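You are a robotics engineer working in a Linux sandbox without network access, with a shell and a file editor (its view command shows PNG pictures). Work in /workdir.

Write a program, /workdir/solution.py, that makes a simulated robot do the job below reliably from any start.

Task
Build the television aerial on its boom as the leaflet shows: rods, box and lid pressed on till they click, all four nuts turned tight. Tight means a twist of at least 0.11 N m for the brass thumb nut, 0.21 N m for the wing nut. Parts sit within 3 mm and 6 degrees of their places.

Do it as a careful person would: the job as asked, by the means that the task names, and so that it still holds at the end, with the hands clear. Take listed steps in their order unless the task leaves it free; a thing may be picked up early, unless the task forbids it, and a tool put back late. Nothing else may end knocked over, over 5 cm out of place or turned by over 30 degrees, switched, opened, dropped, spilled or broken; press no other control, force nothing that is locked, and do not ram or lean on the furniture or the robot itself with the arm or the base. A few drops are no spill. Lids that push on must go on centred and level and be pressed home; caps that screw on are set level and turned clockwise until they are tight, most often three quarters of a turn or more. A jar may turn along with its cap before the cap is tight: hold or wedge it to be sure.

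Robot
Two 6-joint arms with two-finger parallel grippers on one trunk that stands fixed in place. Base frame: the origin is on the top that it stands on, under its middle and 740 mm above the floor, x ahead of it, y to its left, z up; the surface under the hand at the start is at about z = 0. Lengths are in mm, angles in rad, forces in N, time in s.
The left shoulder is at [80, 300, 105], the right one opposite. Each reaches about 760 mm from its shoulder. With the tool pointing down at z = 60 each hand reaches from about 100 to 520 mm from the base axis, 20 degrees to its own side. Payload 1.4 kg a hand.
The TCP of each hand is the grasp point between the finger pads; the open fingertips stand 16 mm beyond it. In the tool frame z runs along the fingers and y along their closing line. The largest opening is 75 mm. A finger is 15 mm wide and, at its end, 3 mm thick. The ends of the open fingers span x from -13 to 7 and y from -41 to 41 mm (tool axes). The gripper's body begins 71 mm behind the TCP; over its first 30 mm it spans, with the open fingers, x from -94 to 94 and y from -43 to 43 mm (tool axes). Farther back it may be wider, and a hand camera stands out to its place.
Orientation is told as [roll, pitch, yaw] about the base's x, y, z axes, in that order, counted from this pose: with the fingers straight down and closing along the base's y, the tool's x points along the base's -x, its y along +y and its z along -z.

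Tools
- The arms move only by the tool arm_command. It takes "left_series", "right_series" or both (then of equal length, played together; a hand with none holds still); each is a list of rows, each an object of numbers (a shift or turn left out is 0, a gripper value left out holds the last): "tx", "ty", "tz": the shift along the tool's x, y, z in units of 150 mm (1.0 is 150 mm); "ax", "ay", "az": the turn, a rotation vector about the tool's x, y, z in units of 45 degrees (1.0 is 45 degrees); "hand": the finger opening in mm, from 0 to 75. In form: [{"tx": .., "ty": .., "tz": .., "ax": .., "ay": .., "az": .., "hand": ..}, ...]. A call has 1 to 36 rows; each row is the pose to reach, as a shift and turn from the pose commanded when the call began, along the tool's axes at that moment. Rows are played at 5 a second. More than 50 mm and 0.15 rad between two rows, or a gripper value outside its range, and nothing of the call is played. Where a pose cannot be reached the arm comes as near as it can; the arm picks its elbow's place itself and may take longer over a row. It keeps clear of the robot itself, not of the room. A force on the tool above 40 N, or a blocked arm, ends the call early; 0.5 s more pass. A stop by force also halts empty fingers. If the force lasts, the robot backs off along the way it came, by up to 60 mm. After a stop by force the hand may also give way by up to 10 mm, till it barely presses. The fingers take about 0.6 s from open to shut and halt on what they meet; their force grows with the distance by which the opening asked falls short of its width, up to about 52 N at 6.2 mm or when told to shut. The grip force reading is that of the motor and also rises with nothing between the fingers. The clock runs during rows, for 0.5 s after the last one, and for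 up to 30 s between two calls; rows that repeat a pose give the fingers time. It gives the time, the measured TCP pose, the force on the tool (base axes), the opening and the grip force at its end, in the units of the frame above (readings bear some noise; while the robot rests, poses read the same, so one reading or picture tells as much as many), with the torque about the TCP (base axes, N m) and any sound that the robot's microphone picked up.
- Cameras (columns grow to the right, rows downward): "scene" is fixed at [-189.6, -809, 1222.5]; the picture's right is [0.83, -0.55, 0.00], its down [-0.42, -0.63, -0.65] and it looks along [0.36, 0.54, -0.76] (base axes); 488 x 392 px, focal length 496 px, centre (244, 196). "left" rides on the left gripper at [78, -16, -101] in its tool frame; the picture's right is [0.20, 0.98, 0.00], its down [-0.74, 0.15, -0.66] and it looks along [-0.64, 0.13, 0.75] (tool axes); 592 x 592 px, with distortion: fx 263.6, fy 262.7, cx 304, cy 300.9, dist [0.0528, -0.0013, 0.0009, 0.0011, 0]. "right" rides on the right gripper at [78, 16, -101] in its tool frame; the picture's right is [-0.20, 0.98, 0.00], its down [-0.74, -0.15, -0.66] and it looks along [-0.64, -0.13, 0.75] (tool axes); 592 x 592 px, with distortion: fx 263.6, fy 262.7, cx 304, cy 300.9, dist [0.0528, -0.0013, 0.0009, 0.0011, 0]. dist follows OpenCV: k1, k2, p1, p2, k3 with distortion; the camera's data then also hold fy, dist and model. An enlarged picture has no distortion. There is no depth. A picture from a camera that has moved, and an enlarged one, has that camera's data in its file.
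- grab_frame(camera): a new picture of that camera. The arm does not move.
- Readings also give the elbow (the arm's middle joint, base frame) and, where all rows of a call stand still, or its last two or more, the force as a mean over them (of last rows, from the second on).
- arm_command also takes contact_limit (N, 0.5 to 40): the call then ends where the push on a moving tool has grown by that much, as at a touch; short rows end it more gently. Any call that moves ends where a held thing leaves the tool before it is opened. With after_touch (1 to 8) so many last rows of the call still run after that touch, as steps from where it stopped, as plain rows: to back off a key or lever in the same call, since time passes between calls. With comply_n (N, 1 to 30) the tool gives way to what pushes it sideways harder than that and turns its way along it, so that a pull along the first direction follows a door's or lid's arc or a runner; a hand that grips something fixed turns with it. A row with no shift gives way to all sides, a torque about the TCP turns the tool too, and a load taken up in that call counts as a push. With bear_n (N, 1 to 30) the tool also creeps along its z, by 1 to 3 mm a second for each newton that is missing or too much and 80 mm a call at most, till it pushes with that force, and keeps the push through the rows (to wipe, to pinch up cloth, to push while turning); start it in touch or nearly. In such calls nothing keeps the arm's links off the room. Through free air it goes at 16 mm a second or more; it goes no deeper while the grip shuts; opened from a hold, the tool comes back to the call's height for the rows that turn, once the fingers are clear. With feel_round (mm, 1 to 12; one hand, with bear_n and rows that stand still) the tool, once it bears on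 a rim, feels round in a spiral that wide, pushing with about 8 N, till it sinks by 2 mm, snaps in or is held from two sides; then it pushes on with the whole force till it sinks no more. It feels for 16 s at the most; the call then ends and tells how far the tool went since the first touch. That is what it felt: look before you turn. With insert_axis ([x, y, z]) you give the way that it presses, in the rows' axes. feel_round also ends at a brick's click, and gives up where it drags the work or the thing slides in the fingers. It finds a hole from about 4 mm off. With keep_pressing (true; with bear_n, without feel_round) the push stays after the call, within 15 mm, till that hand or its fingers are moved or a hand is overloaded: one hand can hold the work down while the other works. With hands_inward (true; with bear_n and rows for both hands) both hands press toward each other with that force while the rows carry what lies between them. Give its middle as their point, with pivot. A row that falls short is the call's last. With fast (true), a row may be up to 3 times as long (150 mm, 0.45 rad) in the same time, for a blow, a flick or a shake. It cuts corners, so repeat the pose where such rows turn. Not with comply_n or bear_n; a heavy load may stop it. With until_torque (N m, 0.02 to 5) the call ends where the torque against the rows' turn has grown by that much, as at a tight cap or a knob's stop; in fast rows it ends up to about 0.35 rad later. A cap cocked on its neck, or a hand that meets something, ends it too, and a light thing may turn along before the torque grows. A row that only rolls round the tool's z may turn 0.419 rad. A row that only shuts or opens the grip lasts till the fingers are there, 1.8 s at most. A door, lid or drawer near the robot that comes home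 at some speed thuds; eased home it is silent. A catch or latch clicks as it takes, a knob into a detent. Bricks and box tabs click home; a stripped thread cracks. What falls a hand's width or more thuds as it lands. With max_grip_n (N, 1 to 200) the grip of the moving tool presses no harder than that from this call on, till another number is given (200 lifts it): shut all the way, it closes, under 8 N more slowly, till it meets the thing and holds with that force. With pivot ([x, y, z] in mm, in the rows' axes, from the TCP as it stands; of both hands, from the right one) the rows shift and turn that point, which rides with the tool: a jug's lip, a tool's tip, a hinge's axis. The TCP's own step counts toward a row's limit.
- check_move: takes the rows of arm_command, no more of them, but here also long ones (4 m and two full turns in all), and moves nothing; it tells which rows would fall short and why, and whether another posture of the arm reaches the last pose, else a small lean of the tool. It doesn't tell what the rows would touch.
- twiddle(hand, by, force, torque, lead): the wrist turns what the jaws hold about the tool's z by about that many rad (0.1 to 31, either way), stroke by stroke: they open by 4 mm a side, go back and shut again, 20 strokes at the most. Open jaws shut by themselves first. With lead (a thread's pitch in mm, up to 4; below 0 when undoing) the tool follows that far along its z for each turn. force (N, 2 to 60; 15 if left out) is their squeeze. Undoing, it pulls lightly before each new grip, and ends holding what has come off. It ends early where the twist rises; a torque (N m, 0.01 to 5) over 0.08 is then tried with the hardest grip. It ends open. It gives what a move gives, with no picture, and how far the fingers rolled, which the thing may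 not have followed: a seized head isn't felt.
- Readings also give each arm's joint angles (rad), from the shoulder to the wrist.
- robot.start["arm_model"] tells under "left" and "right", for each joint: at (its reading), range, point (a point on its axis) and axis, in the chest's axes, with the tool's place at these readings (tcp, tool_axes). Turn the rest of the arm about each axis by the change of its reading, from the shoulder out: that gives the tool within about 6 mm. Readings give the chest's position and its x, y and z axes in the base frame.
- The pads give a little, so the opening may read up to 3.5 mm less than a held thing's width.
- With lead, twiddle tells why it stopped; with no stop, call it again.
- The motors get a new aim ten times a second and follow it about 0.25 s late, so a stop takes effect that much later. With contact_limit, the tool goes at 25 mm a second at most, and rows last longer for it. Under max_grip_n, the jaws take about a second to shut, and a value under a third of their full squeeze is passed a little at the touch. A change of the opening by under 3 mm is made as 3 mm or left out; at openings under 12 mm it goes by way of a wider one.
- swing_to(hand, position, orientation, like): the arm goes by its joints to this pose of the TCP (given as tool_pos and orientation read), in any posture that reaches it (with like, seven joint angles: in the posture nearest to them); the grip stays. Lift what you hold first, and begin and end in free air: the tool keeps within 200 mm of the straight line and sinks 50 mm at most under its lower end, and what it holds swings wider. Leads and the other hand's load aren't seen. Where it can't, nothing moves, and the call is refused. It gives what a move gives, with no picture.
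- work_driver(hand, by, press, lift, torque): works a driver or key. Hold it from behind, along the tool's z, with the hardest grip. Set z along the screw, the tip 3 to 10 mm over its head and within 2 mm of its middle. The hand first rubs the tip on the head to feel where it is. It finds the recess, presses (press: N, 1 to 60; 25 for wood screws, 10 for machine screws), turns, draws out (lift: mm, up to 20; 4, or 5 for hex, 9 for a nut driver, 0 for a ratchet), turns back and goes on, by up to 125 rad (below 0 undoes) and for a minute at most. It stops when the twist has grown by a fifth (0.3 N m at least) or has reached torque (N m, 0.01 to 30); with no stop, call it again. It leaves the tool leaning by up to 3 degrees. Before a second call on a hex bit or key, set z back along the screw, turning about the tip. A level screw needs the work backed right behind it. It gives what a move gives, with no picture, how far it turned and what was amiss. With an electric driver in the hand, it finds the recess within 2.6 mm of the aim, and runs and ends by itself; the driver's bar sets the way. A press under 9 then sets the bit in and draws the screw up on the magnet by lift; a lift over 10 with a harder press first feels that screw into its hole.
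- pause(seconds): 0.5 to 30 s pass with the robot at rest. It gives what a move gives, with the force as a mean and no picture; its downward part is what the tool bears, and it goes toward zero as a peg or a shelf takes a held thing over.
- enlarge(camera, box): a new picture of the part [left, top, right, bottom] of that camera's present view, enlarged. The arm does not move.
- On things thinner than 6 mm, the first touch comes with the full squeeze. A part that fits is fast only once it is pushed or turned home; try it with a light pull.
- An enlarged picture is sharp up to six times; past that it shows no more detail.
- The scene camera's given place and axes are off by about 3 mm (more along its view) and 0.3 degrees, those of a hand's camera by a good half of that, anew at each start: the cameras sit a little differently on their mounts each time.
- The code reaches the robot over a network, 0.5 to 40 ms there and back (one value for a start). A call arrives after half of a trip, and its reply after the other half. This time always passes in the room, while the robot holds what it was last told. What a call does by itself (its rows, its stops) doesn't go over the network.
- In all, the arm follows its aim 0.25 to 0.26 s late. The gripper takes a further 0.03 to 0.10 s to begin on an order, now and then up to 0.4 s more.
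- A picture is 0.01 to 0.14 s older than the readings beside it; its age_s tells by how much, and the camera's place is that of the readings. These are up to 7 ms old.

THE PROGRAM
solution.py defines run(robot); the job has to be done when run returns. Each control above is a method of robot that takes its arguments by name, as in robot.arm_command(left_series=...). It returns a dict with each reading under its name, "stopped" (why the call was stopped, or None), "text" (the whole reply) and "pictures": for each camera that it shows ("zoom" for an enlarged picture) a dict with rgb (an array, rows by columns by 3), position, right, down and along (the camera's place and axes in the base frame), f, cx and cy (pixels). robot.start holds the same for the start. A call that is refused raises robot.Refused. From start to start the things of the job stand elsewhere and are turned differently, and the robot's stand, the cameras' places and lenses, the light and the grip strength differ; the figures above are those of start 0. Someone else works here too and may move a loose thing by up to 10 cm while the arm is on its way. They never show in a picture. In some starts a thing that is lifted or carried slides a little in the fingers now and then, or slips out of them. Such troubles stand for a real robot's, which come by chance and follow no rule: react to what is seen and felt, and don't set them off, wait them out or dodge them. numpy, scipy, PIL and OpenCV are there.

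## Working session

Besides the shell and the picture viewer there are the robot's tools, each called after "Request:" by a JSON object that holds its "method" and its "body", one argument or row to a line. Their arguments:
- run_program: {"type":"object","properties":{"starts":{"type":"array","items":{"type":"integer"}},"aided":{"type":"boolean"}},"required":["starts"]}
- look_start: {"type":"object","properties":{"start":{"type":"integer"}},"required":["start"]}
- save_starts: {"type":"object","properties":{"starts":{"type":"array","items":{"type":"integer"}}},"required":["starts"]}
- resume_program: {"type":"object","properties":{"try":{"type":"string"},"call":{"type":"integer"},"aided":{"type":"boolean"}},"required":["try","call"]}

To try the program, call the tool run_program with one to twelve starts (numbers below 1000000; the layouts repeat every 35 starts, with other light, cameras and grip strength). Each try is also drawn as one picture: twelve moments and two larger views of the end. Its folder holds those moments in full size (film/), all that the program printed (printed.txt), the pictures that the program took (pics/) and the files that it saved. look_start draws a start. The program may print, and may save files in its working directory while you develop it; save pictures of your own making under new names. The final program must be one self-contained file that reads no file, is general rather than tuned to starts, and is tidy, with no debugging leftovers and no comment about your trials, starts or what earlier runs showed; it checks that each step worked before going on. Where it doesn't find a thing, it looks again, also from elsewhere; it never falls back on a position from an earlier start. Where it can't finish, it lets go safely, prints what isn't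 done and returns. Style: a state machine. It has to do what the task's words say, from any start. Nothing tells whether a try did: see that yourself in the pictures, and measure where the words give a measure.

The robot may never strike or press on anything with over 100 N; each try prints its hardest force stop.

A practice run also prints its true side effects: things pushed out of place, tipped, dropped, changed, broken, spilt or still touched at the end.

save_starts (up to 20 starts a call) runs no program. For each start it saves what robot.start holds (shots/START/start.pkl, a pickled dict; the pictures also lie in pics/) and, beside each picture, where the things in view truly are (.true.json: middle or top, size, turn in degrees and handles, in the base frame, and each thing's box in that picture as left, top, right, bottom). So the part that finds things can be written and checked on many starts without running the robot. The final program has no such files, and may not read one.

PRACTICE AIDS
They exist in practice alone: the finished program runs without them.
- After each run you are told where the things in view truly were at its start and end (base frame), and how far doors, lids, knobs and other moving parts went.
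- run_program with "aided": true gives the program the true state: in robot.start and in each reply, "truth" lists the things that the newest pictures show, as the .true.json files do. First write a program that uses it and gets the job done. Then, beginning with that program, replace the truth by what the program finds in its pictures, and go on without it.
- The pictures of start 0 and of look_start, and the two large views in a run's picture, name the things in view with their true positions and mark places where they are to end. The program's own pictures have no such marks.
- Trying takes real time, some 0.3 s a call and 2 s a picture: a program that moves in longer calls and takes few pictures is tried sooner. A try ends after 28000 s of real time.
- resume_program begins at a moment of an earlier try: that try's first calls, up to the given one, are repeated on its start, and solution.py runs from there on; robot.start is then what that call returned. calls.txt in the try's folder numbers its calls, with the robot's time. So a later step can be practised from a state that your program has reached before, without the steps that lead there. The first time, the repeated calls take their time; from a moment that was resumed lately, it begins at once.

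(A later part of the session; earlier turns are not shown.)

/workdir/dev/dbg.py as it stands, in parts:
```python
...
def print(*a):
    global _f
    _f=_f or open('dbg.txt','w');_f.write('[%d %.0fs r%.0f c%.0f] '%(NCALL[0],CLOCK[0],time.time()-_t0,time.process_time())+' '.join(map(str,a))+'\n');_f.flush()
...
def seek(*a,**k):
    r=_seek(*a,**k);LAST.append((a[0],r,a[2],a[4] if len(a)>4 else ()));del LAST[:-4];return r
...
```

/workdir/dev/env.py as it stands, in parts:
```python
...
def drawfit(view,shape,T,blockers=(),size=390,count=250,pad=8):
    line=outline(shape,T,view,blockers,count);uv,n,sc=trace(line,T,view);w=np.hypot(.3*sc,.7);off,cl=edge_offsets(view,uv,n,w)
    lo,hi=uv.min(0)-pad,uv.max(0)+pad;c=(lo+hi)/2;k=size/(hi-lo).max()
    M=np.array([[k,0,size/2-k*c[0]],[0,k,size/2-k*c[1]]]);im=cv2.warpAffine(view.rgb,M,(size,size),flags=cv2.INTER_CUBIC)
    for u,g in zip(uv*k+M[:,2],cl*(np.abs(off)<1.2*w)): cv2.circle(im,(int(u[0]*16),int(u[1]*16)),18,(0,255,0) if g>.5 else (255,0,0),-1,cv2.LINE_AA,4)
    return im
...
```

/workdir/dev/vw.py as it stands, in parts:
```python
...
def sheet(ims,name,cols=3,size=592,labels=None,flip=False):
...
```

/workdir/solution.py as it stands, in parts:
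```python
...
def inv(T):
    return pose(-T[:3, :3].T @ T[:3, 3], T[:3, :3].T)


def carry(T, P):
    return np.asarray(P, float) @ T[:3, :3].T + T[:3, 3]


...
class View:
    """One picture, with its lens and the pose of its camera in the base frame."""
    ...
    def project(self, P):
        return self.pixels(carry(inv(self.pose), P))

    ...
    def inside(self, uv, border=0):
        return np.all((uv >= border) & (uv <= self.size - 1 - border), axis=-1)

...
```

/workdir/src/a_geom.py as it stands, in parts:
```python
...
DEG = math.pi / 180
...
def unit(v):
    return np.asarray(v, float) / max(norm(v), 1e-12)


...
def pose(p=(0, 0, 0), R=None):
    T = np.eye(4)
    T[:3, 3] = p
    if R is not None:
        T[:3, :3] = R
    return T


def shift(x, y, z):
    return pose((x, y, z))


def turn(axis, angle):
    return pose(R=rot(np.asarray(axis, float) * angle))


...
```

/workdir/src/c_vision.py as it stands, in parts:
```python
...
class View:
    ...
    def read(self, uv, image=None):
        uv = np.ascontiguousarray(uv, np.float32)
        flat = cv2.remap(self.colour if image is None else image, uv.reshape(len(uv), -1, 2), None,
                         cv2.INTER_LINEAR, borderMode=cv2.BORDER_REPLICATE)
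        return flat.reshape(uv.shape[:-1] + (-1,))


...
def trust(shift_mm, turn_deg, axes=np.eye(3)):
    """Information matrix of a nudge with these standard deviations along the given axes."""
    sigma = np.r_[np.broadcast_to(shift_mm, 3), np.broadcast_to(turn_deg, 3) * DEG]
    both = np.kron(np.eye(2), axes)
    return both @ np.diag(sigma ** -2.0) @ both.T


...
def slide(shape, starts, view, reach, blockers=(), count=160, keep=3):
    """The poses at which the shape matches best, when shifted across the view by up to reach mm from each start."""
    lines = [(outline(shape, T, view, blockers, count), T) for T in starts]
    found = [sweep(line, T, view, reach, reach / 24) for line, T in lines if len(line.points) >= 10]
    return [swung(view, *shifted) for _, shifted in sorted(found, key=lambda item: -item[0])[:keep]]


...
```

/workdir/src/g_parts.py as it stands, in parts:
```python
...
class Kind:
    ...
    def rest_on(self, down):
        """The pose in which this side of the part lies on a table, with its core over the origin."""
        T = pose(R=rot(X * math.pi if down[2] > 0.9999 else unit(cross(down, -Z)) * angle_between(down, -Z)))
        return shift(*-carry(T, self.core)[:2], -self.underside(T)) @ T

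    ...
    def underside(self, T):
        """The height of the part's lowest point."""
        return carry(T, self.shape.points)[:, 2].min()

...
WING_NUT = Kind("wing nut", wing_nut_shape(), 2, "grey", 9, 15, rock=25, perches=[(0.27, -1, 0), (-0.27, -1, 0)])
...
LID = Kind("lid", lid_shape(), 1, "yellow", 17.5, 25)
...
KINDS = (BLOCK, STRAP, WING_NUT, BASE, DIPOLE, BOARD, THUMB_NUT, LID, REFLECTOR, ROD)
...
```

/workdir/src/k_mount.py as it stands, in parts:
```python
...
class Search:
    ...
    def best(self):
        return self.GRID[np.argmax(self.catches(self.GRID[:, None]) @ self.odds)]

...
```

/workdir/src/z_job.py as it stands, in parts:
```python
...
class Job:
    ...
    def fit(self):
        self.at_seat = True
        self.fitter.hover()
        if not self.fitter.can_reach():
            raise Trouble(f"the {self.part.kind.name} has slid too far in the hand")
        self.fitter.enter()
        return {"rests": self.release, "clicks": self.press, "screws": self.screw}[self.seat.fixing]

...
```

View /workdir/v/a.jpg

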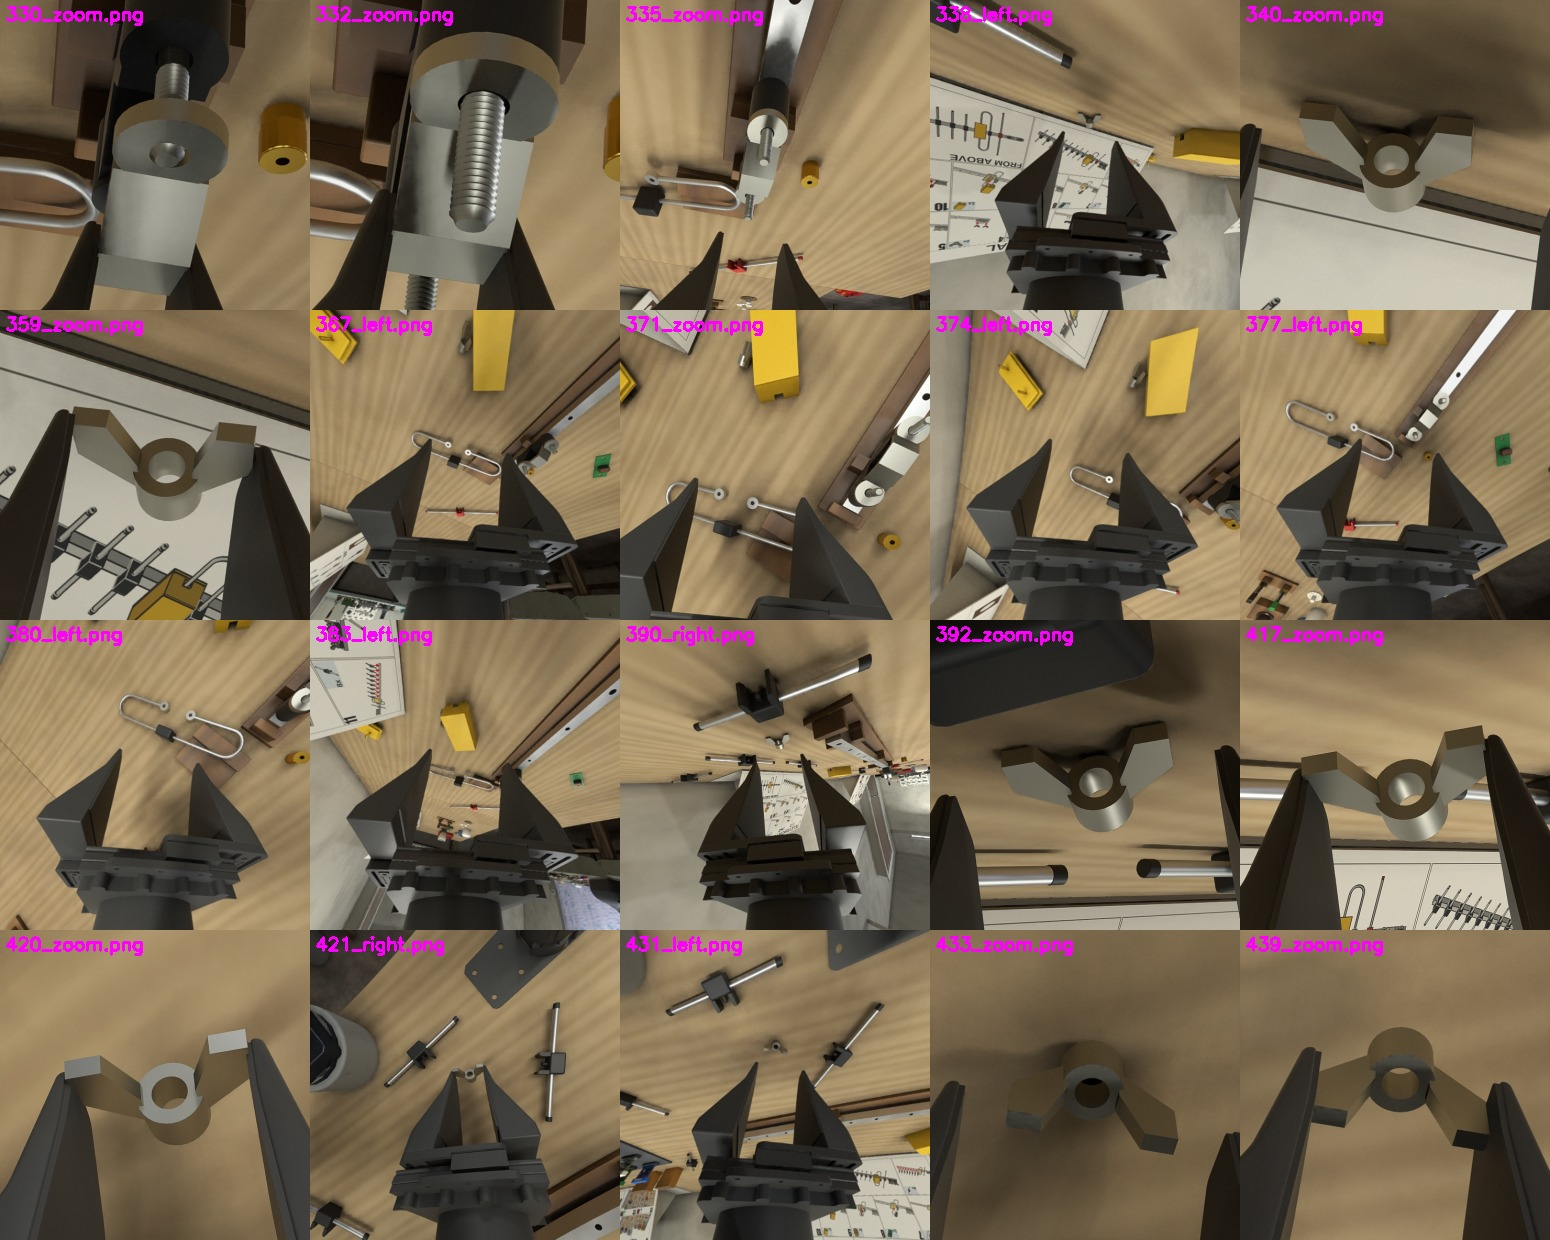

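```bash
cd /workdir; sed -n 60,185p src/g_parts.py; cat dev/env.py | cut -c1-220
```

```text
        """The pose of rest on the floor that is nearest to T."""
        twin, rest = max(itertools.product(self.twins, self.rests),
                         key=lambda pair: (T @ pair[0])[2, :3] @ pair[1][2, :3])
        M = (T @ twin)[:3, :3] @ rest[:3, :3].T
        yaw = math.atan2(M[1, 0] - M[0, 1], M[0, 0] + M[1, 1])
        return shift(*carry(T, self.core)[:2], floor) @ turn(Z, yaw) @ rest @ inv(twin)


ROD = Kind("rod", rod_shape(63.5, "black"), 8, "grey", 5, 14)
REFLECTOR = Kind("reflector", rod_shape(114.5, "red"), 1, "red", 5, 14)
BLOCK = Kind("clamp block", block_shape(), 1, "grey", 11, 30)
STRAP = Kind("strap", strap_shape(), 1, "grey", 6, 32)
WING_NUT = Kind("wing nut", wing_nut_shape(), 2, "grey", 9, 15, rock=25, perches=[(0.27, -1, 0), (-0.27, -1, 0)])
THUMB_NUT = Kind("thumb nut", thumb_nut_shape(), 2, "yellow", 8.5, 9, spins=20)
BASE = Kind("box base", base_shape(), 1, "yellow", 5, 25)
DIPOLE = Kind("dipole", dipole_shape(), 1, "grey", 14, 14, spins=1, perches=[-Z])
BOARD = Kind("board", board_shape(), 1, "green", 3, 22)
LID = Kind("lid", lid_shape(), 1, "yellow", 17.5, 25)
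UNKNOWN = Kind("unknown thing", Shape(tube((0, 0, 0), (0, 0, 30), 15, "black")), 0, "any", 8, 0, spins=20)
KINDS = (BLOCK, STRAP, WING_NUT, BASE, DIPOLE, BOARD, THUMB_NUT, LID, REFLECTOR, ROD)


@dataclass(eq=False)
class Part:
    kind: Kind
    pose: np.ndarray
    score: float = 0.0
    detail: float = 0.0     # pixels to a millimetre, when it was last seen
    held: bool = False
    mounted: bool = False

    @property
    def core(self):
        return carry(self.pose, self.kind.core)


@dataclass
class Spot:
    """A patch of a picture that is not bare table, round its thickest point."""
    middle: np.ndarray
    pixels: np.ndarray
    thickness: float        # mm
    colour: str
    place: np.ndarray


def disc(radius):
    return cv2.getStructuringElement(cv2.MORPH_ELLIPSE, (2 * max(1, round(radius)) + 1,) * 2)


def find_spots(view, ignored, wooden):
    """The patches that differ from the table and are thicker than a rod's tube, the thickest first.

    Where the wooden step shows, only a patch's colour counts."""
    samples = view.colour[::8, ::8][ignored[::8, ::8] == 0]
    if len(samples) < 100:
        return []
    off = view.colour - np.median(samples, axis=0)
    pixel = view.over_table(lambda P: carry(inv(view.pose), P)[..., 2] / view.f[0])
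    odd = (view.sharpness > 0.04) | (np.abs(off[..., 2]) > 0.14) | (np.abs(off[..., 1]) > 0.16)
    odd &= (wooden == 0) | (np.abs(off[..., 1] - 0.1) > 0.17) | (off[..., 2] > 0.2)
    odd = cv2.morphologyEx(odd.astype(np.uint8), cv2.MORPH_CLOSE, disc(2))
    gaps = cv2.connectedComponents(1 - odd, connectivity=4)[1]
    odd = (odd | (np.bincount(gaps.ravel(), pixel.ravel() ** 2) < 200)[gaps]) & (ignored == 0)
    thickness = 2 * (cv2.distanceTransform(odd, cv2.DIST_L2, 5) - 2) * pixel
    labels, spots = cv2.connectedComponents(odd)[1], []
    while thickness.max() > 8:
        row, column = np.unravel_index(np.argmax(thickness), thickness.shape)
        v, u = np.nonzero(labels == labels[row, column])
        away, thick = np.hypot(u - column, v - row) * pixel[row, column], thickness[row, column]
        _, red, yellow = off[v, u][away < thick / 2 + 6].T
        shares = {"red": 2 * np.mean(red > 0.4), "green": np.mean(red < -0.35),
                  "yellow": np.mean(yellow > 0.2), "grey": 0.15}
        spots.append(Spot(np.array([column, row]), np.c_[u, v][away < 26], thick, max(shares, key=shares.get),
                          view.ground((column, row), 9)))
        thickness[v[away < 14 + thick / 2], u[away < 14 + thick / 2]] = 0
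    return spots


def fit_lying(kind, T, view, blockers, floor, reach=2.5, count=150, askew=0.0):
    """Fit a part that lies about as T tells.  Let it lean if it touches a blocker, or if it scores under askew."""
    rest, doubt = kind.settled(T, floor), view.height_doubt
    start = shift(0, 0, np.clip((carry(T, kind.core) - carry(rest, kind.core))[2], -2 * doubt, 2 * doubt)) @ rest
    flat = fit(kind.shape, start, [view], trust((8, 8, doubt), (0.7, 0.7, 10)), blockers,
               np.geomspace(reach, 0.3, 6), rest, count)
    if flat.score > 0.75 or flat.score >= askew and all(shape.distance(carry(inv(place) @ T, kind.skin)).min() > 4
                                                        for shape, place in blockers):
        return flat
    expected = T if kind.underside(T) > floor + 10 or apart(T, rest)[1] > 0.2 else rest
    leaning = fit(kind.shape, T, [view], trust((8, 8, 3 + doubt), 10), blockers,
                  np.geomspace(1.5 * reach, 0.3, 10), expected, count)
    return flat if kind.underside(leaning.pose) < -3 * doubt or leaning.score < flat.score + 0.1 else leaning


def explains(kind, found, view, spot):
    """How well a fitted part accounts for a spot: by its own edges, by covering the spot, and by the spot's edges."""
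    u, v = spot.pixels.T
    shown = cv2.dilate(view.cover(solids_of(kind.shape, found.pose)), disc(4))
    drawn = np.zeros(view.size[::-1], np.uint8)
    uv = np.rint(view.project(carry(found.pose, outline(kind.shape, found.pose, view, count=500).points))).astype(int)
    drawn[uv[:, 1], uv[:, 0]] = 1
    edges = np.average(cv2.dilate(drawn, disc(3))[v, u], weights=(view.sharpness[v, u] > 0.045) + 1e-6)
    return (found.score * (0.4 + 0.4 * shown[v, u].mean() + 0.2 * edges) * min(1.0, found.seen / 60)
            * shown[tuple(spot.middle[::-1])])


def recognise(view, spot, kinds, blockers, floor):
    """The part that is likeliest to be what shows at a spot, or None.  kinds gives each kind's odds."""
    def fitted(kind, T, askew=0.0):
        found = fit_lying(kind, T, view, blockers, floor, askew=askew)
        likely = kinds[kind] * (0.9 if found.pose[2, 2] < -0.5 else 1.0)
        return Part(kind, found.pose, likely * explains(kind, found, view, spot))

    guesses = []
    for kind in kinds:
        for number, rest in enumerate(kind.rests):
            at = shift(*view.ground(spot.middle, floor + carry(rest, kind.core)[2])[:2], floor)
            fine = np.linspace(-15, 15, 3 + int(kind.shape.radius / 7))[:-1] * DEG
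            for yaw in np.arange(0, 360 / (min(len(kind.twins), 12) if rest[2, 2] ** 2 > 0.99 else 1), 30) * DEG:
                line = outline(kind.shape, at @ turn(Z, yaw) @ rest, view, count=70)
                if len(line.points) > 20:
                    swept = [sweep(line, at @ turn(Z, yaw + a) @ rest, view, kind.spread, 1.2) for a in fine]
                    guesses.append((*max(swept, key=lambda item: item[0]), kind, number))
    parts, tried = [], []
    for _, shifted, kind, number in sorted(guesses, key=lambda guess: -guess[0]):
        if tried.count((kind, number)) < 2 and sum(k is kind for k, _ in tried) < 3:
import sys,pickle,glob,time,json,os
sys.path.insert(0,'/workdir/dev')
for _f in sorted(glob.glob('/workdir/src/[a-y]_*.py')): exec(compile(open(_f).read(),_f,'exec'))
from vw import sheet
np.set_printoptions(precision=2,suppress=True,linewidth=160)
def draw(view,items,blockers=(),k=1,count=500,crop=None):
    im=cv2.resize(view.rgb,None,fx=k,fy=k,interpolation=cv2.INTER_CUBIC) if k!=1 else view.rgb.copy()
    cols=[(0,255,0),(255,0,255),(0,255,255),(255,0,0),(0,0,255)]
    for j,(shape,T) in enumerate(items):
        line=outline(shape,T,view,blockers,count)
        if len(line.points)==0: continue
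        for u in (trace(line,T,view)[0]+.5)*k-.5: cv2.circle(im,(int(u[0]*16),int(u[1]*16)),14,cols[j%5],-1,cv2.LINE_AA,4)
    return im
def rectify(view,T,xs,ys,z,res):
    x,y=np.meshgrid(np.arange(*xs,res),np.arange(*ys,res))
    uv=view.project(carry(T,np.stack([x,y,x*0+z],-1)))
    return cv2.remap(view.rgb,uv.astype(np.float32),None,cv2.INTER_CUBIC)
def unpack(d):
    v=View.__new__(View);v.__dict__.update(d)
    w=View(dict(rgb=d['rgb'],f=1,cx=0,cy=0,right=X,down=Y,along=Z,position=Z));v.colour=w.colour;return v
def lastrun(k=-1): return sorted(glob.glob('/workdir/runs/*'))[k]
def survey(r):
    l=pickle.load(open(f'/workdir/runs/{r}/log.pkl','rb'));l['v']=[unpack(v[4]) for v in l['views']];return l
SURVEYS=['014_start1','015_start5','016_start0','016_start3','016_start8','016_start14']
NAMES={'short aerial rod':ROD,'long reflector rod':REFLECTOR,'mast clamp block':BLOCK,'mast clamp strap':STRAP,'wing nut':WING_NUT,'brass thumb nut':THUMB_NUT,'junction box base':BASE,'folded dipole':DIPOLE,'matching boa
def drawfit(view,shape,T,blockers=(),size=390,count=250,pad=8):
    line=outline(shape,T,view,blockers,count);uv,n,sc=trace(line,T,view);w=np.hypot(.3*sc,.7);off,cl=edge_offsets(view,uv,n,w)
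    lo,hi=uv.min(0)-pad,uv.max(0)+pad;c=(lo+hi)/2;k=size/(hi-lo).max()
    M=np.array([[k,0,size/2-k*c[0]],[0,k,size/2-k*c[1]]]);im=cv2.warpAffine(view.rgb,M,(size,size),flags=cv2.INTER_CUBIC)
    for u,g in zip(uv*k+M[:,2],cl*(np.abs(off)<1.2*w)): cv2.circle(im,(int(u[0]*16),int(u[1]*16)),18,(0,255,0) if g>.5 else (255,0,0),-1,cv2.LINE_AA,4)
    return im
def gather(kind,S=None,runs=None,border=90,thr=.45):
    obs=[];S=S or kind.shape
    for r in runs or SURVEYS:
        l=survey(r)
        for t in l['truth'].values():
            if NAMES.get(t['name']) is not kind: continue
            c=np.array(t['centre'])+[l['boom'][0,3]-330,0,0]
            for (side,q,P,m,_),v in zip(l['views'],l['v']):
                if not v.inside(v.project(c[None]),border).all() or gripper(75).hides(carry(inv(P),c[None]),carry(inv(P),v.pose[:3,3]),15)[0]: continue
                rest=kind.rests[1] if t['tilt']>45 else kind.rests[0];best=None
                for y in (0,90,180,-90):
                    T=shift(c[0],c[1],0)@turn(Z,(t['yaw']+y)*DEG)@rest
                    for T0 in slide(S,[T],v,12):
                        T0=kind.dropped(T0,v,0)
                        f=fit(S,T0,[v],trust((8,8,1.2),(.5,.5,10)),(),np.geomspace(2.5,.3,6),count=200)
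                        if best is None or f.score>best.score: best=f;E=T0
                if best and best.score>thr: obs.append(dict(views=[v],T=best.pose,E=E,prior=trust((8,8,1.2),(.5,.5,10)),score=best.score))
    return obs
def offline(ck):
    exec(open('/workdir/dev/dbg.py').read().split('def listing')[0].replace('def print','def _p'),globals())
    class R: start={};Refused=Exception
    return restore(R(),glob.glob('/workdir/runs/'+ck+'*')[0],Hands)[0]
def tilt(T): return round(math.degrees(math.acos(np.clip(T[2,2],-1,1))))

@functools.lru_cache(None)
def _pics(run):
    d=glob.glob('/workdir/runs/%s'%run if os.path.isdir('/workdir/runs/'+run) else '/workdir/runs/%s*'%run)[0]
    calls=[int(l.split()[0]) for l in open(d+'/calls.txt') if 'enlarge' in l or 'grab_frame' in l]
    files=sorted(glob.glob(d+'/pics/*.png'),key=lambda f:int(os.path.basename(f).split('_')[0]))
    return dict(zip(calls[::-1],files[::-1]))
def pic(run,n):
    f=_pics(run).get(n)
    if not f: return None
    d=json.load(open(f[:-3]+'json'));d['rgb']=cv2.imread(f)[...,::-1];return View(d)
def ckbefore(run,n):
    fs=sorted(glob.glob('/workdir/runs/%s/ck*'%run));f=[x for x in fs if int(os.path.basename(x)[2:6])<=n] or fs[:1]
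    return f[-1][len('/workdir/runs/'):]
def calview(cell,run,n,side=None):
    """picture of call n with the calibrated pose; sets the arm's state"""
    v=pic(run,n);f=_pics(run)[n];name=os.path.basename(f).split('_')[1][:-4]
    if side is None: side=name if name!='zoom' else None
    arms=[a for a in cell.arms if side in(None,a.side)]
    if len(arms)>1 and cell.active: arms=[cell.active]
    arm=arms[0];st=cell.robot.start;keep=arm.errors;arm.errors=np.zeros(13)
    q0=np.array(st[arm.side+'_joint angles'])[[0,1,3,4,5,6]];given=inv(arm.chain(q0)[0])@View(st['pictures'][arm.side]).pose
    q=arm.solve(v.pose@inv(given))[0];arm.errors=keep;arm.q=q;arm.pose=arm.pose_at(q);v.pose=arm.pose@arm.mount
    return v,arm
```

```bash
cd /workdir; cat > /tmp/c.py <<'EOF'
import sys,glob,json,cv2,numpy as np
sys.path.insert(0,'/workdir');sys.path.insert(0,'/workdir/dev')
import solution as S,vw
ims=[];names=[]
for f in sorted(glob.glob('runs/054_start132/pics/*.json')):
    n=int(f.split('/')[-1][:3])
    if n<360: continue
    d=json.load(open(f));d['rgb']=cv2.imread(f[:-4]+'png')[...,::-1]
    v=S.View(d);P=np.array([490,410,8.])
    C=S.carry(S.inv(v.pose),P);uv=v.project(P)
    if C[2]>50 and v.inside(uv,10):
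        r=int(v.f[0]*70/C[2]);im=np.pad(v.rgb,((r,r),(r,r),(0,0)));u,w=uv.astype(int)
        if r>350: continue
        ims.append(cv2.resize(im[w:w+2*r,u:u+2*r],(220,220)));names.append('%d %.1f'%(n,v.f[0]/C[2]))
print(len(ims));vw.sheet(ims[:35],'a',7,220,names[:35])
EOF
python /tmp/c.py
```

```text
28
```

View /workdir/v/a.jpg

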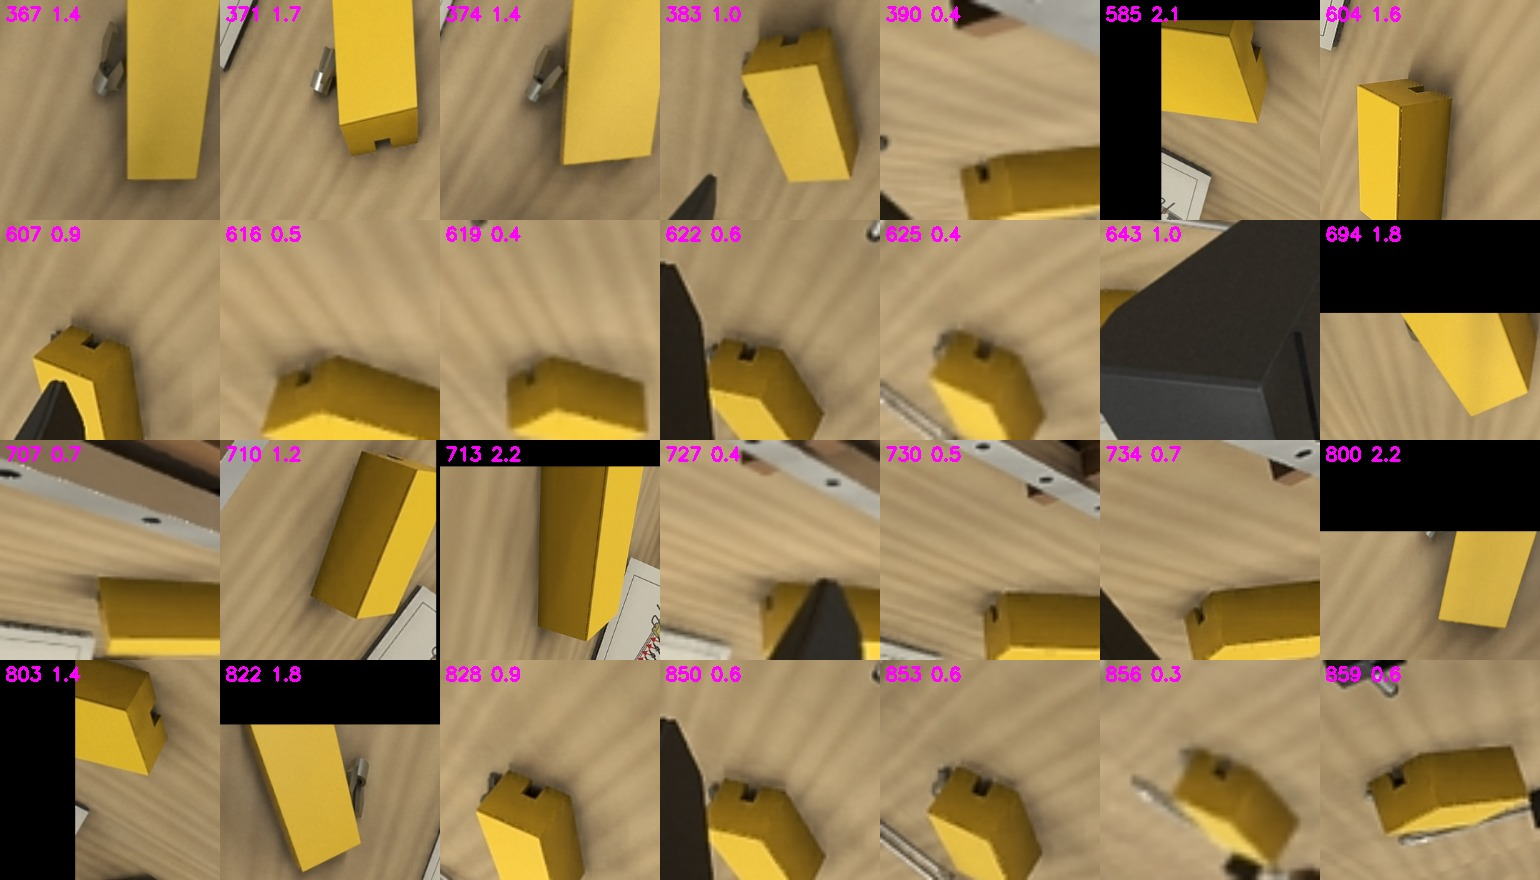

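```bash
cd /workdir; sed -n 1,59p src/g_parts.py; cat > /tmp/c.py <<'EOF'
exec(open('/workdir/dev/env.py').read())
for k in KINDS: print(k.name,[r[2,:3].round(2).tolist() for r in k.rests])
EOF
python /tmp/c.py
```

```text
# ---------------------------------------------------------------------------
# The kinds of parts, and telling them in a picture
# ---------------------------------------------------------------------------

DENSITY = {"metal": 2.7, "steel": 7.8, "brass": 8.5}


class Kind:
    """core: height of the middle of its bulk; spread: how far from there it is still thick;
    spins: in how many equal steps it can be turned about its z and be the same;
    rock: from how great a tilt it falls back to standing upright, with room to spare;
    perches: sides on which it may be found lying, but which it is not to be set down on."""

    def __init__(self, name, shape, count, colour, core, spread, spins=2, rock=7, perches=()):
        self.name, self.shape, self.count, self.colour, self.rock = name, shape, count, colour, rock * DEG
        self.core, self.spread = core * Z, spread
        self.twins = [turn(Z, 2 * math.pi * k / spins) for k in range(spins)]
        self.skin, self.fine_skin = shape.skin(4), shape.skin(1.5)
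        masses = [piece.volume * DENSITY.get(piece.tone, 1.2) for piece in shape.pieces]
        self.balance = np.average([piece.points.mean(0) for piece in shape.pieces], 0, masses)
        self.steady_rests = self.find_rests()
        self.rests = self.steady_rests + [self.rest_on(unit(down)) for down in perches]

    def rest_on(self, down):
        """The pose in which this side of the part lies on a table, with its core over the origin."""
        T = pose(R=rot(X * math.pi if down[2] > 0.9999 else unit(cross(down, -Z)) * angle_between(down, -Z)))
        return shift(*-carry(T, self.core)[:2], -self.underside(T)) @ T

    def find_rests(self):
        """The poses in which the part stays lying."""
        points, rests, downs = self.shape.points, [], []
        planes = np.unique(ConvexHull(points).equations.round(3), axis=0)
        for *down, offset in planes[np.argsort(planes[:, 2])]:
            down = unit(down)
            T = self.rest_on(down)
            P, balance = carry(T, points), carry(T, self.balance)
            foot = P[P[:, 2] < 0.15, :2] - balance[:2]
            steady = cv2.pointPolygonTest(cv2.convexHull(foot.astype(np.float32)), (0, 0), True)
            if steady > 0.1 * balance[2] and all(angle_between(down, d) > 0.2 for d in downs):
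                downs += [twin[:3, :3] @ down for twin in self.twins]
                rests.append(T)
        return rests

    def leeway(self, rest, axis):
        """How far the part can be tilted from a rest about this axis and still fall back, with some room to spare."""
        P, balance = carry(rest, self.shape.points), carry(rest, self.balance)
        return 0.7 * math.atan2(((P[P[:, 2] < 0.15] - balance) @ cross(axis, Z)).max(), balance[2])

    def underside(self, T):
        """The height of the part's lowest point."""
        return carry(T, self.shape.points)[:, 2].min()

    def dropped(self, T, view, floor):
        """The pose of rest on the floor that looks most like T in the view."""
        rest = self.settled(T, floor)
        core = carry(rest, self.core)
        return pose(view.ground(view.project(carry(T, self.core)), core[2]) - core) @ rest

    def settled(self, T, floor=0.0):
clamp block [[0.0, 0.0, 1.0], [1.0, 0.0, 0.0], [0.0, 0.0, -1.0]]
strap [[0.0, 0.0, 1.0], [-1.0, 0.0, -0.09], [0.0, 0.0, -1.0]]
wing nut [[0.0, 0.0, 1.0], [0.0, 0.94, -0.33], [0.0, 0.0, -1.0], [-0.26, 0.97, -0.0], [0.26, 0.97, -0.0]]
box base [[0.0, 0.0, 1.0], [0.0, 0.88, 0.48], [0.85, 0.0, -0.53], [0.0, 0.75, -0.66]]
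dipole [[0.0, 0.23, 0.97], [0.0, -1.0, 0.0], [0.0, 0.37, -0.93], [0.0, 0.0, 1.0]]
board [[0.0, 0.0, 1.0], [0.0, -0.92, -0.39], [0.0, 0.0, -1.0]]
thumb nut [[0.0, 0.0, 1.0], [0.99, 0.16, 0.0], [0.0, 0.0, -1.0]]
lid [[0.0, 0.0, 1.0], [1.0, 0.0, 0.0], [0.0, 1.0, 0.0], [0.0, 0.0, -1.0]]
reflector [[0.0, 0.0, 1.0], [0.0, -1.0, 0.0], [0.0, 0.0, -1.0]]
rod [[0.0, 0.0, 1.0], [0.0, -1.0, 0.0], [0.0, 0.0, -1.0]]
```

```bash
cd /workdir; sed -n 150,385p src/i_grasp.py
```

```text
            P = turn(axis, tilt) @ rest
            P[2, 3] += drop - kind.underside(P)
            if carry(P @ G, tips)[:, 2].min() > 0 and carry(P @ G, body)[:, 2].min() > 5:
                return P, 2 * (abs(tilt) + 0.1 * drop + bold)
    return None, 0.0


@functools.lru_cache(None)
def hands_at_rests(kind):
    """For each rest: the grasps that clear the table, as their numbers, tool poses and the risks of letting go."""
    table = []
    for rest in kind.steady_rests:
        rows = []
        for (i, grasp), twin in itertools.product(enumerate(GRASPS[kind]), kind.twins[::1 + len(kind.twins) // 8]):
            P, risk = setting_down(kind, rest, twin @ grasp.pose, grasp.width)
            if P is not None:
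                rows.append((i, P @ twin @ grasp.pose, risk))
        table.append([np.array(column) for column in zip(*rows)])
    return table


@dataclass
class Hold:
    """One way to put a hand round a part."""
    arm: Arm
    grasp: Grasp            # None for shut fingers that push the part
    tool: np.ndarray
    opening: int
    cost: float
    way: np.ndarray = None  # along which they push it
    off: np.ndarray = None  # along which they come and go

    @property
    def hover(self):
        """Where the hand stops to look."""
        return self.tool @ shift(0, 0, -HOVER) if self.grasp else pose(self.off) @ self.tool @ shift(0, 0, -20)

    def follow(self, part, P):
        """The part has been found at a new pose: move the hold with it, but not into the table."""
        part.pose, self.tool = P, P @ inv(part.pose) @ self.tool
        floor = np.clip(part.kind.underside(P), -3 * self.arm.height_doubt, 3)
        self.tool[2, 3] += max(0.0, floor + 0.3 - carry(self.tool, hand_points(self.opening)[0])[:, 2].min())


class Planner:
    """Finds the cheapest chain of grasps from where a part lies to its seat, setting it down between them.

    A table of costs has a column for each arm and grasp.  The costs at the places for setting down
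    are first guessed from the arms' reach, and worked out in full where a chain makes use of them."""
    REGRASP = 1.2
    SKEWS = [(yaw, side) for yaw in (0, 15, -15, 30, -30, 42, -42) for side in (0, 10, -10)]

    def __init__(self, cell, part, seat):
        self.cell, self.part, self.kind, self.seat = cell, part, part.kind, seat
        self.grasps = GRASPS[part.kind]
        self.around = [cell.obstacles(arm, part) for arm in cell.arms]
        self.own = np.tile([grasp.cost for grasp in self.grasps], 2)
        last = self.holds(seat.pose(cell.boom), [grasp.mounts for grasp in self.grasps], self.SKEWS[:1],
                          functools.partial(from_above, rise=seat.entry + 8, back=20))
        self.last = self.row({column: hold for column, hold in last.items() if hold.arm in mounting_arms(cell, seat)})
        self.places, self.checked = [], set()
        self.put = self.take = np.zeros((0, len(self.own)))

    def row(self, holds):
        return np.array([holds[column].cost if column in holds else np.inf for column in range(len(self.own))])

    def best_holds(self, numbers, tools, widths, costs, access=from_above):
        """Of these tool poses, the best for each arm and grasp."""
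        holds, openings = {}, np.array([opening_for(width) for width in widths])
        costs = costs + self.cell.mistrust(tools)
        for (k, around), opening in itertools.product(enumerate(self.around), np.unique(openings).tolist()):
            chosen = np.flatnonzero(openings == opening)
            stretch = np.maximum(np.linalg.norm(tools[chosen, :2, 3] - around.arm.base[:2], axis=1) - 510, 0) / 70
            for j, cost in zip(chosen, access_cost(around, access(tools[chosen]), opening) + costs[chosen] + stretch):
                column = k * len(self.grasps) + numbers[j]
                if cost < (holds[column].cost if column in holds else np.inf):
                    holds[column] = Hold(around.arm, self.grasps[numbers[j]], tools[j], opening, cost)
        return holds

    def holds(self, P, allowed, skews, access=from_above):
        """The holds of the part at a pose.  A hand that comes askew squares the part as it shuts."""
        options = []
        for i, twin in itertools.product(np.flatnonzero(allowed), self.kind.twins):
            grasp = self.grasps[i]
            T = P @ twin @ grasp.pose
            pinch, level_way = carry(T, (0, 0, TIP - 4)), unit(cross(T[:3, 1], Z))
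            for yaw, side in [skew for skew in skews if abs(skew[0]) <= grasp.skew and T[2, 2] < -0.5]:
                tool = pose(pinch, rot(Z * yaw * DEG) @ rot(level_way * side * DEG)) @ pose(-pinch) @ T
                options.append((i, tool, abs(yaw) / 25 + abs(side) / 12))
        if not options:
            return {}
        numbers, tools, costs = (np.array(column) for column in zip(*options))
        able = np.max([around.arm.solve(tools)[1] for around in self.around], axis=0) > 0
        able &= (tools[:, 2, :3] @ hand_points(20)[1].T).min(1) + tools[:, 2, 3] > 0
        widths = np.array([max(self.grasps[i].width, 2 * span(self.kind, inv(P) @ T) if cost and ok else 0)
                           for i, T, cost, ok in zip(numbers, tools, costs, able)])
        able &= (widths < 58) | (costs == 0)
        widths = np.where(costs > 0, 4 * np.ceil(widths / 4), widths)
        return self.best_holds(numbers[able], tools[able], widths[able], costs[able], access)

    def free_spots(self):
        """Roomy spots of the table, within easy reach."""
        heights = self.around[0].tight
        room = cv2.distanceTransform((heights.cells[::5, ::5] == 0).astype(np.uint8), cv2.DIST_L2, 3) * 5
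        xy = np.stack(np.mgrid[:room.shape[0], :room.shape[1]], -1) * 5 + heights.CORNER
        reach = np.min([np.abs(np.linalg.norm(xy - arm.base[:2], axis=2) - 290) for arm in self.cell.arms], axis=0)
        (near, _), (right, left) = WORK_AREA
        x, y = np.moveaxis(xy - self.cell.boom[:2, 3], -1, 0)
        room = np.minimum(room, np.maximum(np.abs(x) - np.where(np.abs(y - 130) < 80, 130, 80), np.abs(y) - 300))
        merit = np.minimum(room, 80) * (reach < 125) * (x > near + 50) * (y > right + 50) * (y < left - 50) - reach / 8
        for place in self.cell.failed_places:
            merit[np.linalg.norm(xy - place[:2, 3], axis=2) < 60] = 0
        spots = []
        while len(spots) < 12 and merit.max() > 20:
            spots.append(xy.reshape(-1, 2)[np.argmax(merit)])
            merit[np.linalg.norm(xy - spots[-1], axis=2) < 75] = 0
        return spots

    def add_places(self):
        """Add poses for setting the part down, with hopeful costs."""
        frames = [shift(*spot, 0) @ turn(Z, yaw * DEG) for spot in self.free_spots() for yaw in range(0, 360, 30)]
        for number, (rest, columns) in enumerate(zip(self.kind.rests, hands_at_rests(self.kind))):
            fits = [F for F in frames if self.around[0].loose.clearance(self.kind.skin, F @ rest) > -0.5]
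            if not (columns and fits):
                continue
            numbers, tools, risks = columns
            T = np.array(fits)[:, None] @ tools
            put, take = np.full((2, len(fits), len(self.own)), np.inf)
            for k, around in enumerate(self.around):
                costs = awkwardness(around.arm.solve(T @ shift(0, 0, -HOVER / 2))[1])
                for j, column in enumerate(k * len(self.grasps) + numbers):
                    put[:, column] = np.minimum(put[:, column], costs[:, j] + risks[j])
                    take[:, column] = np.minimum(take[:, column], costs[:, j] + (np.inf if risks[j] else 0))
            ends = np.array([self.part.core, self.seat.pose(self.cell.boom)[:3, 3]])
            self.places += [(F, number, np.linalg.norm(ends - F[:3, 3], axis=1).sum() / 1500) for F in fits]
            self.put, self.take = np.r_[self.put, put], np.r_[self.take, take]

    def check(self, index):
        """Work out the costs at one place in full."""
        frame, number, _ = self.places[index]
        numbers, tools, risks = hands_at_rests(self.kind)[number]
        widths = np.array([self.grasps[i].width for i in numbers])
        self.put[index] = self.row(self.best_holds(numbers, frame @ tools, widths, risks))
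        self.take[index] = np.where(np.isfinite(self.take[index]), self.put[index], np.inf)
        self.checked.add(index)

    def values(self):
        """The cost of the rest of the chain: from each hold, and from each place."""
        held, fixed = self.last, self.REGRASP + np.array([place[2] for place in self.places])
        for _ in range(4):
            lying = fixed + (self.take + self.own + held).min(1)
            held = np.minimum(self.last, (self.put + lying[:, None]).min(0, initial=np.inf))
        return held, lying

    def chain(self, first):
        """The cheapest chain that begins with these costs: its cost, its first column, and its places."""
        while True:
            held, lying = self.values()
            column = start = np.argmin(first + held)
            cost, places = first[start] + held[start], []
            while np.isfinite(cost) and held[column] < self.last[column] and len(places) < 5:
                places.append(np.argmin(self.put[:, column] + lying))
                column = np.argmin(self.take[places[-1]] + self.own + held)
            if self.checked.issuperset(places):
                return cost, start, places
            for index in set(places) - self.checked:
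                self.check(index)

    def first_hold(self):
        """The cost of the chain, and the hold to begin it with, or None if there is no chain."""
        best = (math.inf, None)
        for skews, enough in ((self.SKEWS[:1], self.REGRASP), (self.SKEWS[:1], 4.4), (self.SKEWS, math.inf)):
            if enough > self.REGRASP and not self.places:
                self.add_places()
            holds = self.holds(self.part.pose, np.ones(len(self.grasps)), skews)
            cost, column, _ = self.chain(self.row(holds) + self.own)
            if cost < best[0]:
                best = cost, holds[column]
            if best[0] < enough:
                break
        return best

    def destination(self, arm, G, width, opening):
        """Where best to set down the part, which is held so: the part's pose there, or None."""
        if not self.places:
            self.add_places()
        around = self.around[self.cell.arms.index(arm)]
        frames, numbers = np.array([place[0] for place in self.places]), np.array([place[1] for place in self.places])
        costs, poses = np.full(len(frames), np.inf), frames.copy()
        for (number, rest), twin in itertools.product(enumerate(self.kind.steady_rests), self.kind.twins):
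            P, risk = setting_down(self.kind, rest, twin @ G, width, True)
            if P is not None:
                chosen = np.flatnonzero(numbers == number)
                tools = frames[chosen] @ P @ twin @ G
                cost = access_cost(around, from_above(tools), opening) + risk
                better = chosen[cost < costs[chosen]]
                poses[better], costs[chosen] = frames[better] @ P @ twin, np.minimum(costs[chosen], cost)
        while True:
            total = costs + self.values()[1]
            best = np.argmin(total)
            if best in self.checked or total[best] == np.inf:
                return poses[best] if total[best] < np.inf else None
            self.check(best)


class Pusher:
    """Finds where the shut fingers can stand beside a part, to push it to a handier spot.

    They come from above, or else from the side and under what covers the part."""

    def __init__(self, cell, part, beneath):
        self.cell, self.part, self.beneath, self.dice = cell, part, beneath, np.random.default_rng(len(cell.looks))
        self.balance, self.skin = carry(part.pose, part.kind.balance) * (1, 1, 0), carry(part.pose, part.kind.skin)
        self.access = from_the_side if beneath else from_above
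        self.around = [cell.obstacles(arm, part, Hollows if beneath else Heights) for arm in cell.arms]
        self.crowd = cell.obstacles(cell.arms[0], part).loose
        self.body, self.wide_body = (Heights(solids_of(part.kind.shape, part.pose), margin) for margin in (1, 5))
        self.tips = hand_points(0)[0][hand_points(0)[0][:, 2] > -25]

    def badness(self, way):
        """Of the spot that this way leads to: for being far, near, back between the shoulders, or crowded."""
        spot = self.balance + way
        far = min(norm(spot - arm.base) for arm in self.cell.arms)
        rings = np.vstack([circle(spot, Z, self.part.kind.spread + r) for r in (3, 16, 35)])
        crowded = np.mean(self.crowd.above(rings) < 0)
        return (max(far - 450, 200 - far, 0) + 2 * max(110 - spot[0], 0)) / 60 + 4 * crowded

    def ways(self, gain):
        """The free ways that lead to spots which are handier by this gain."""
        ways = [length * rot(Z * angle * DEG) @ X for angle in range(0, 360, 15) for length in (35, 60, 90)]
        heights, shadow = self.around[0].tight, self.skin * (1, 1, 0)
        return [way for way in ways if self.badness(way) < self.badness(0) - gain
                and heights.above(shadow + np.linspace(15 * unit(way), way, 8)[:, None]).min() >= 0]

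    def scattered(self, arm, count=3000):
        """Tool poses, drawn at random, with the fingertips near the part."""
```

Request:
{"method": "save_starts", "body": {
  "starts": [132]
}}

```text
shots/132: start.pkl, pics/000_scene.true.json, pics/000_right.true.json, pics/000_left.true.json
```

```bash
cd /workdir; export OMP_NUM_THREADS=1 OPENBLAS_NUM_THREADS=1; cat > /tmp/c.py <<'EOF'
exec(open('/workdir/dev/env.py').read())
def load(n):
    f=glob.glob('/workdir/runs/054_start132/pics/%d_*.json'%n)[0];d=json.load(open(f));d['rgb']=cv2.imread(f[:-4]+'png')[...,::-1];return View(d)
lid=shift(473,395,0)@turn(Z,(-146-90)*DEG)
ims=[]
for n in (367,371,374,822):
    v=load(n);best=None
    for yaw in (0,90):
        L=lid@turn(Z,yaw*DEG)
        f=seek(LID.shape,L,v,np.linalg.inv(trust((15,15,3),(2,2,4))))
        if best is None or f.score>best[0].score: best=f,L
    f,L=best;v.pose=L@inv(f.pose)@v.pose
    out=[]
    for name,down in (('edge',(13,0,-9)),('tip',(1,0,0))):
        rest=WING_NUT.rest_on(unit(down));res=[]
        for yaw in range(0,360,15):
            T=shift(490,418,0)@turn(Z,yaw*DEG)@rest
            for T in slide(WING_NUT.shape,[T],v,25,[(LID.shape,L)],keep=1):
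                g=fit(WING_NUT.shape,T,[v],trust((8,8,3),(8,8,10)),[(LID.shape,L)],np.geomspace(2.5,.3,8),count=150);res.append(g)
        g=max(res,key=lambda g:g.score*(g.seen>50));out.append(g)
        print(n,'lid %.2f'%f.score,name,'%.2f'%g.score,g.seen,'core',carry(g.pose,WING_NUT.core).round(0),'up',g.pose[2,:3].round(2),'under %.1f'%WING_NUT.underside(g.pose))
        ims.append(drawfit(v,WING_NUT.shape,g.pose,[(LID.shape,L)],size=300,count=120))
sheet(ims,'a',4,300)
EOF
python /tmp/c.py; sed -n 1,100p src/i_grasp.py | grep -n -A12 "WING_NUT" | head -40; grep -n -A14 "^def resume" dev/dbg.py | cut -c1-220
```

```text
367 lid 0.97 edge 0.43 93 core [503. 411.  11.] up [-0.77  0.05  0.63] under 0.3
367 lid 0.97 tip 0.49 91 core [501. 407.  16.] up [-1.    0.07 -0.06] under 0.2
371 lid 0.91 edge 0.45 82 core [496. 406.  23.] up [-0.83 -0.27  0.49] under 12.2
371 lid 0.91 tip 0.54 98 core [497. 414.  21.] up [-0.98  0.17  0.13] under 7.1
374 lid 0.94 edge 0.52 114 core [512. 411.  17.] up [-0.66  0.21  0.72] under 6.6
374 lid 0.94 tip 0.74 57 core [489. 407.  16.] up [-1.    0.   -0.09] under -0.4
822 lid 0.95 edge 0.48 78 core [505. 405.  15.] up [-0.7   0.14  0.7 ] under 4.2
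822 lid 0.95 tip 0.49 53 core [500. 399.  17.] up [-1.    0.01 -0.04] under 1.1
74:        WING_NUT: pinches(X, 30, (0, 0, 17.5), 3.5, (0,), mounts=True) + pinches(X, 30, (0, 0, 17.5), 4, around, 0.3)
75:        + [g for rest in WING_NUT.rests[1:]
76-           for g in scoops(rest, X, 30, (0, 0, 17.5), (-47, -44, -30, -15, 0, 15, 30, 36, 38), 0.3)],
77-        BASE: pinches(Y, 35.6, (0, 0, 7), 1.3, (-8, 0, 8), mounts=True) + pinches(Y, 43, (0, 0, 1.5), 5, around, 0.5)
78-        + pinches(X, 47.8, (0, 0, 17), 3, around, 1) + pinches(X, 23.6, (0, 0, -7), 3, around, 1),
79-        DIPOLE: [g for s in (1, -1) for g in pinches(Y * s, 13.8, (0, 0, 22), 5, upright, mounts=True)
80-                 + pinches(Y * s, 13.8, (0, 0, 22), 5, tilted, 0.3) + pinches(X * s, 23.6, (0, 0, 23), 5, around, 0.5)
81-                 + pinches(X * s, 23.6, (0, 0, 4), 3, around, 0.8)],
82-        BOARD: pinches(Y, 14.4, (0, 0, 7), 2.5, (-20, -10, 0, 10, 20), mounts=True)
83-        + pinches(Y, 14.4, (0, 0, 8), 2, (-48, -40, -30, 30, 40, 48), 0.4)
84-        + pinches(X, 12, (0, 0, 8), 2, upright + tilted, 0.4)
85-        + pinches(X, 58, (0, 0, 1), 4, around, 1) + pinches(Y, 22, (0, 0, 1), 4, around, 1),
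86-        THUMB_NUT: pinches(X, 14, (0, 0, 17), 6.5, (0,), mounts=True)
87-        + pinches(X, 14, (0, 0, 9), 3, (*around, -40, 40), 0.3),
136:def resume(robot):
137-    cell,e=restore(robot,CK,Hands);job=Job(robot);job.cell=cell;S=job.seats;K={k.name:k for k in KINDS+(UNKNOWN,)}
138-    if 'seats' not in e:
139-        for s in S[:sum(p.mounted for p in cell.parts)]: s.done=True
140-        return job,job.choose
141-    for s,(i,f,d) in zip(S,e['seats']): s.part,s.fixed,s.done=None if i is None else cell.parts[i],f,d
142-    job.seat=None if e['seat'] is None else S[e['seat']];job.at_seat=e['at_seat']
143-    job.part=cell.parts[e['part']] if e['part'] is not None else e['lost'] and Part(K[e['lost'][0]],e['lost'][1])
144-    if e['load']:
145-        l=e['load'];job.hold=Hold(cell.active,GRASPS[job.part.kind][l['grasp']],l['origin'],l['opening'],0);job.load=Load(cell,job.part,job.hold)
146-        job.load.G,job.load.width,job.load.origin=l['G'],l['width'],l['origin'];job.planner=Planner(cell,job.part,job.seat);job.fitter=Fitter(cell,job.load,job.seat);job.fitter.can_reach()
147-    return job,getattr(job,e['state'])
148-_fr=Arm.feel_round
149-def _feel(self):
150-    t=CLOCK[0];an=self.anchor
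```

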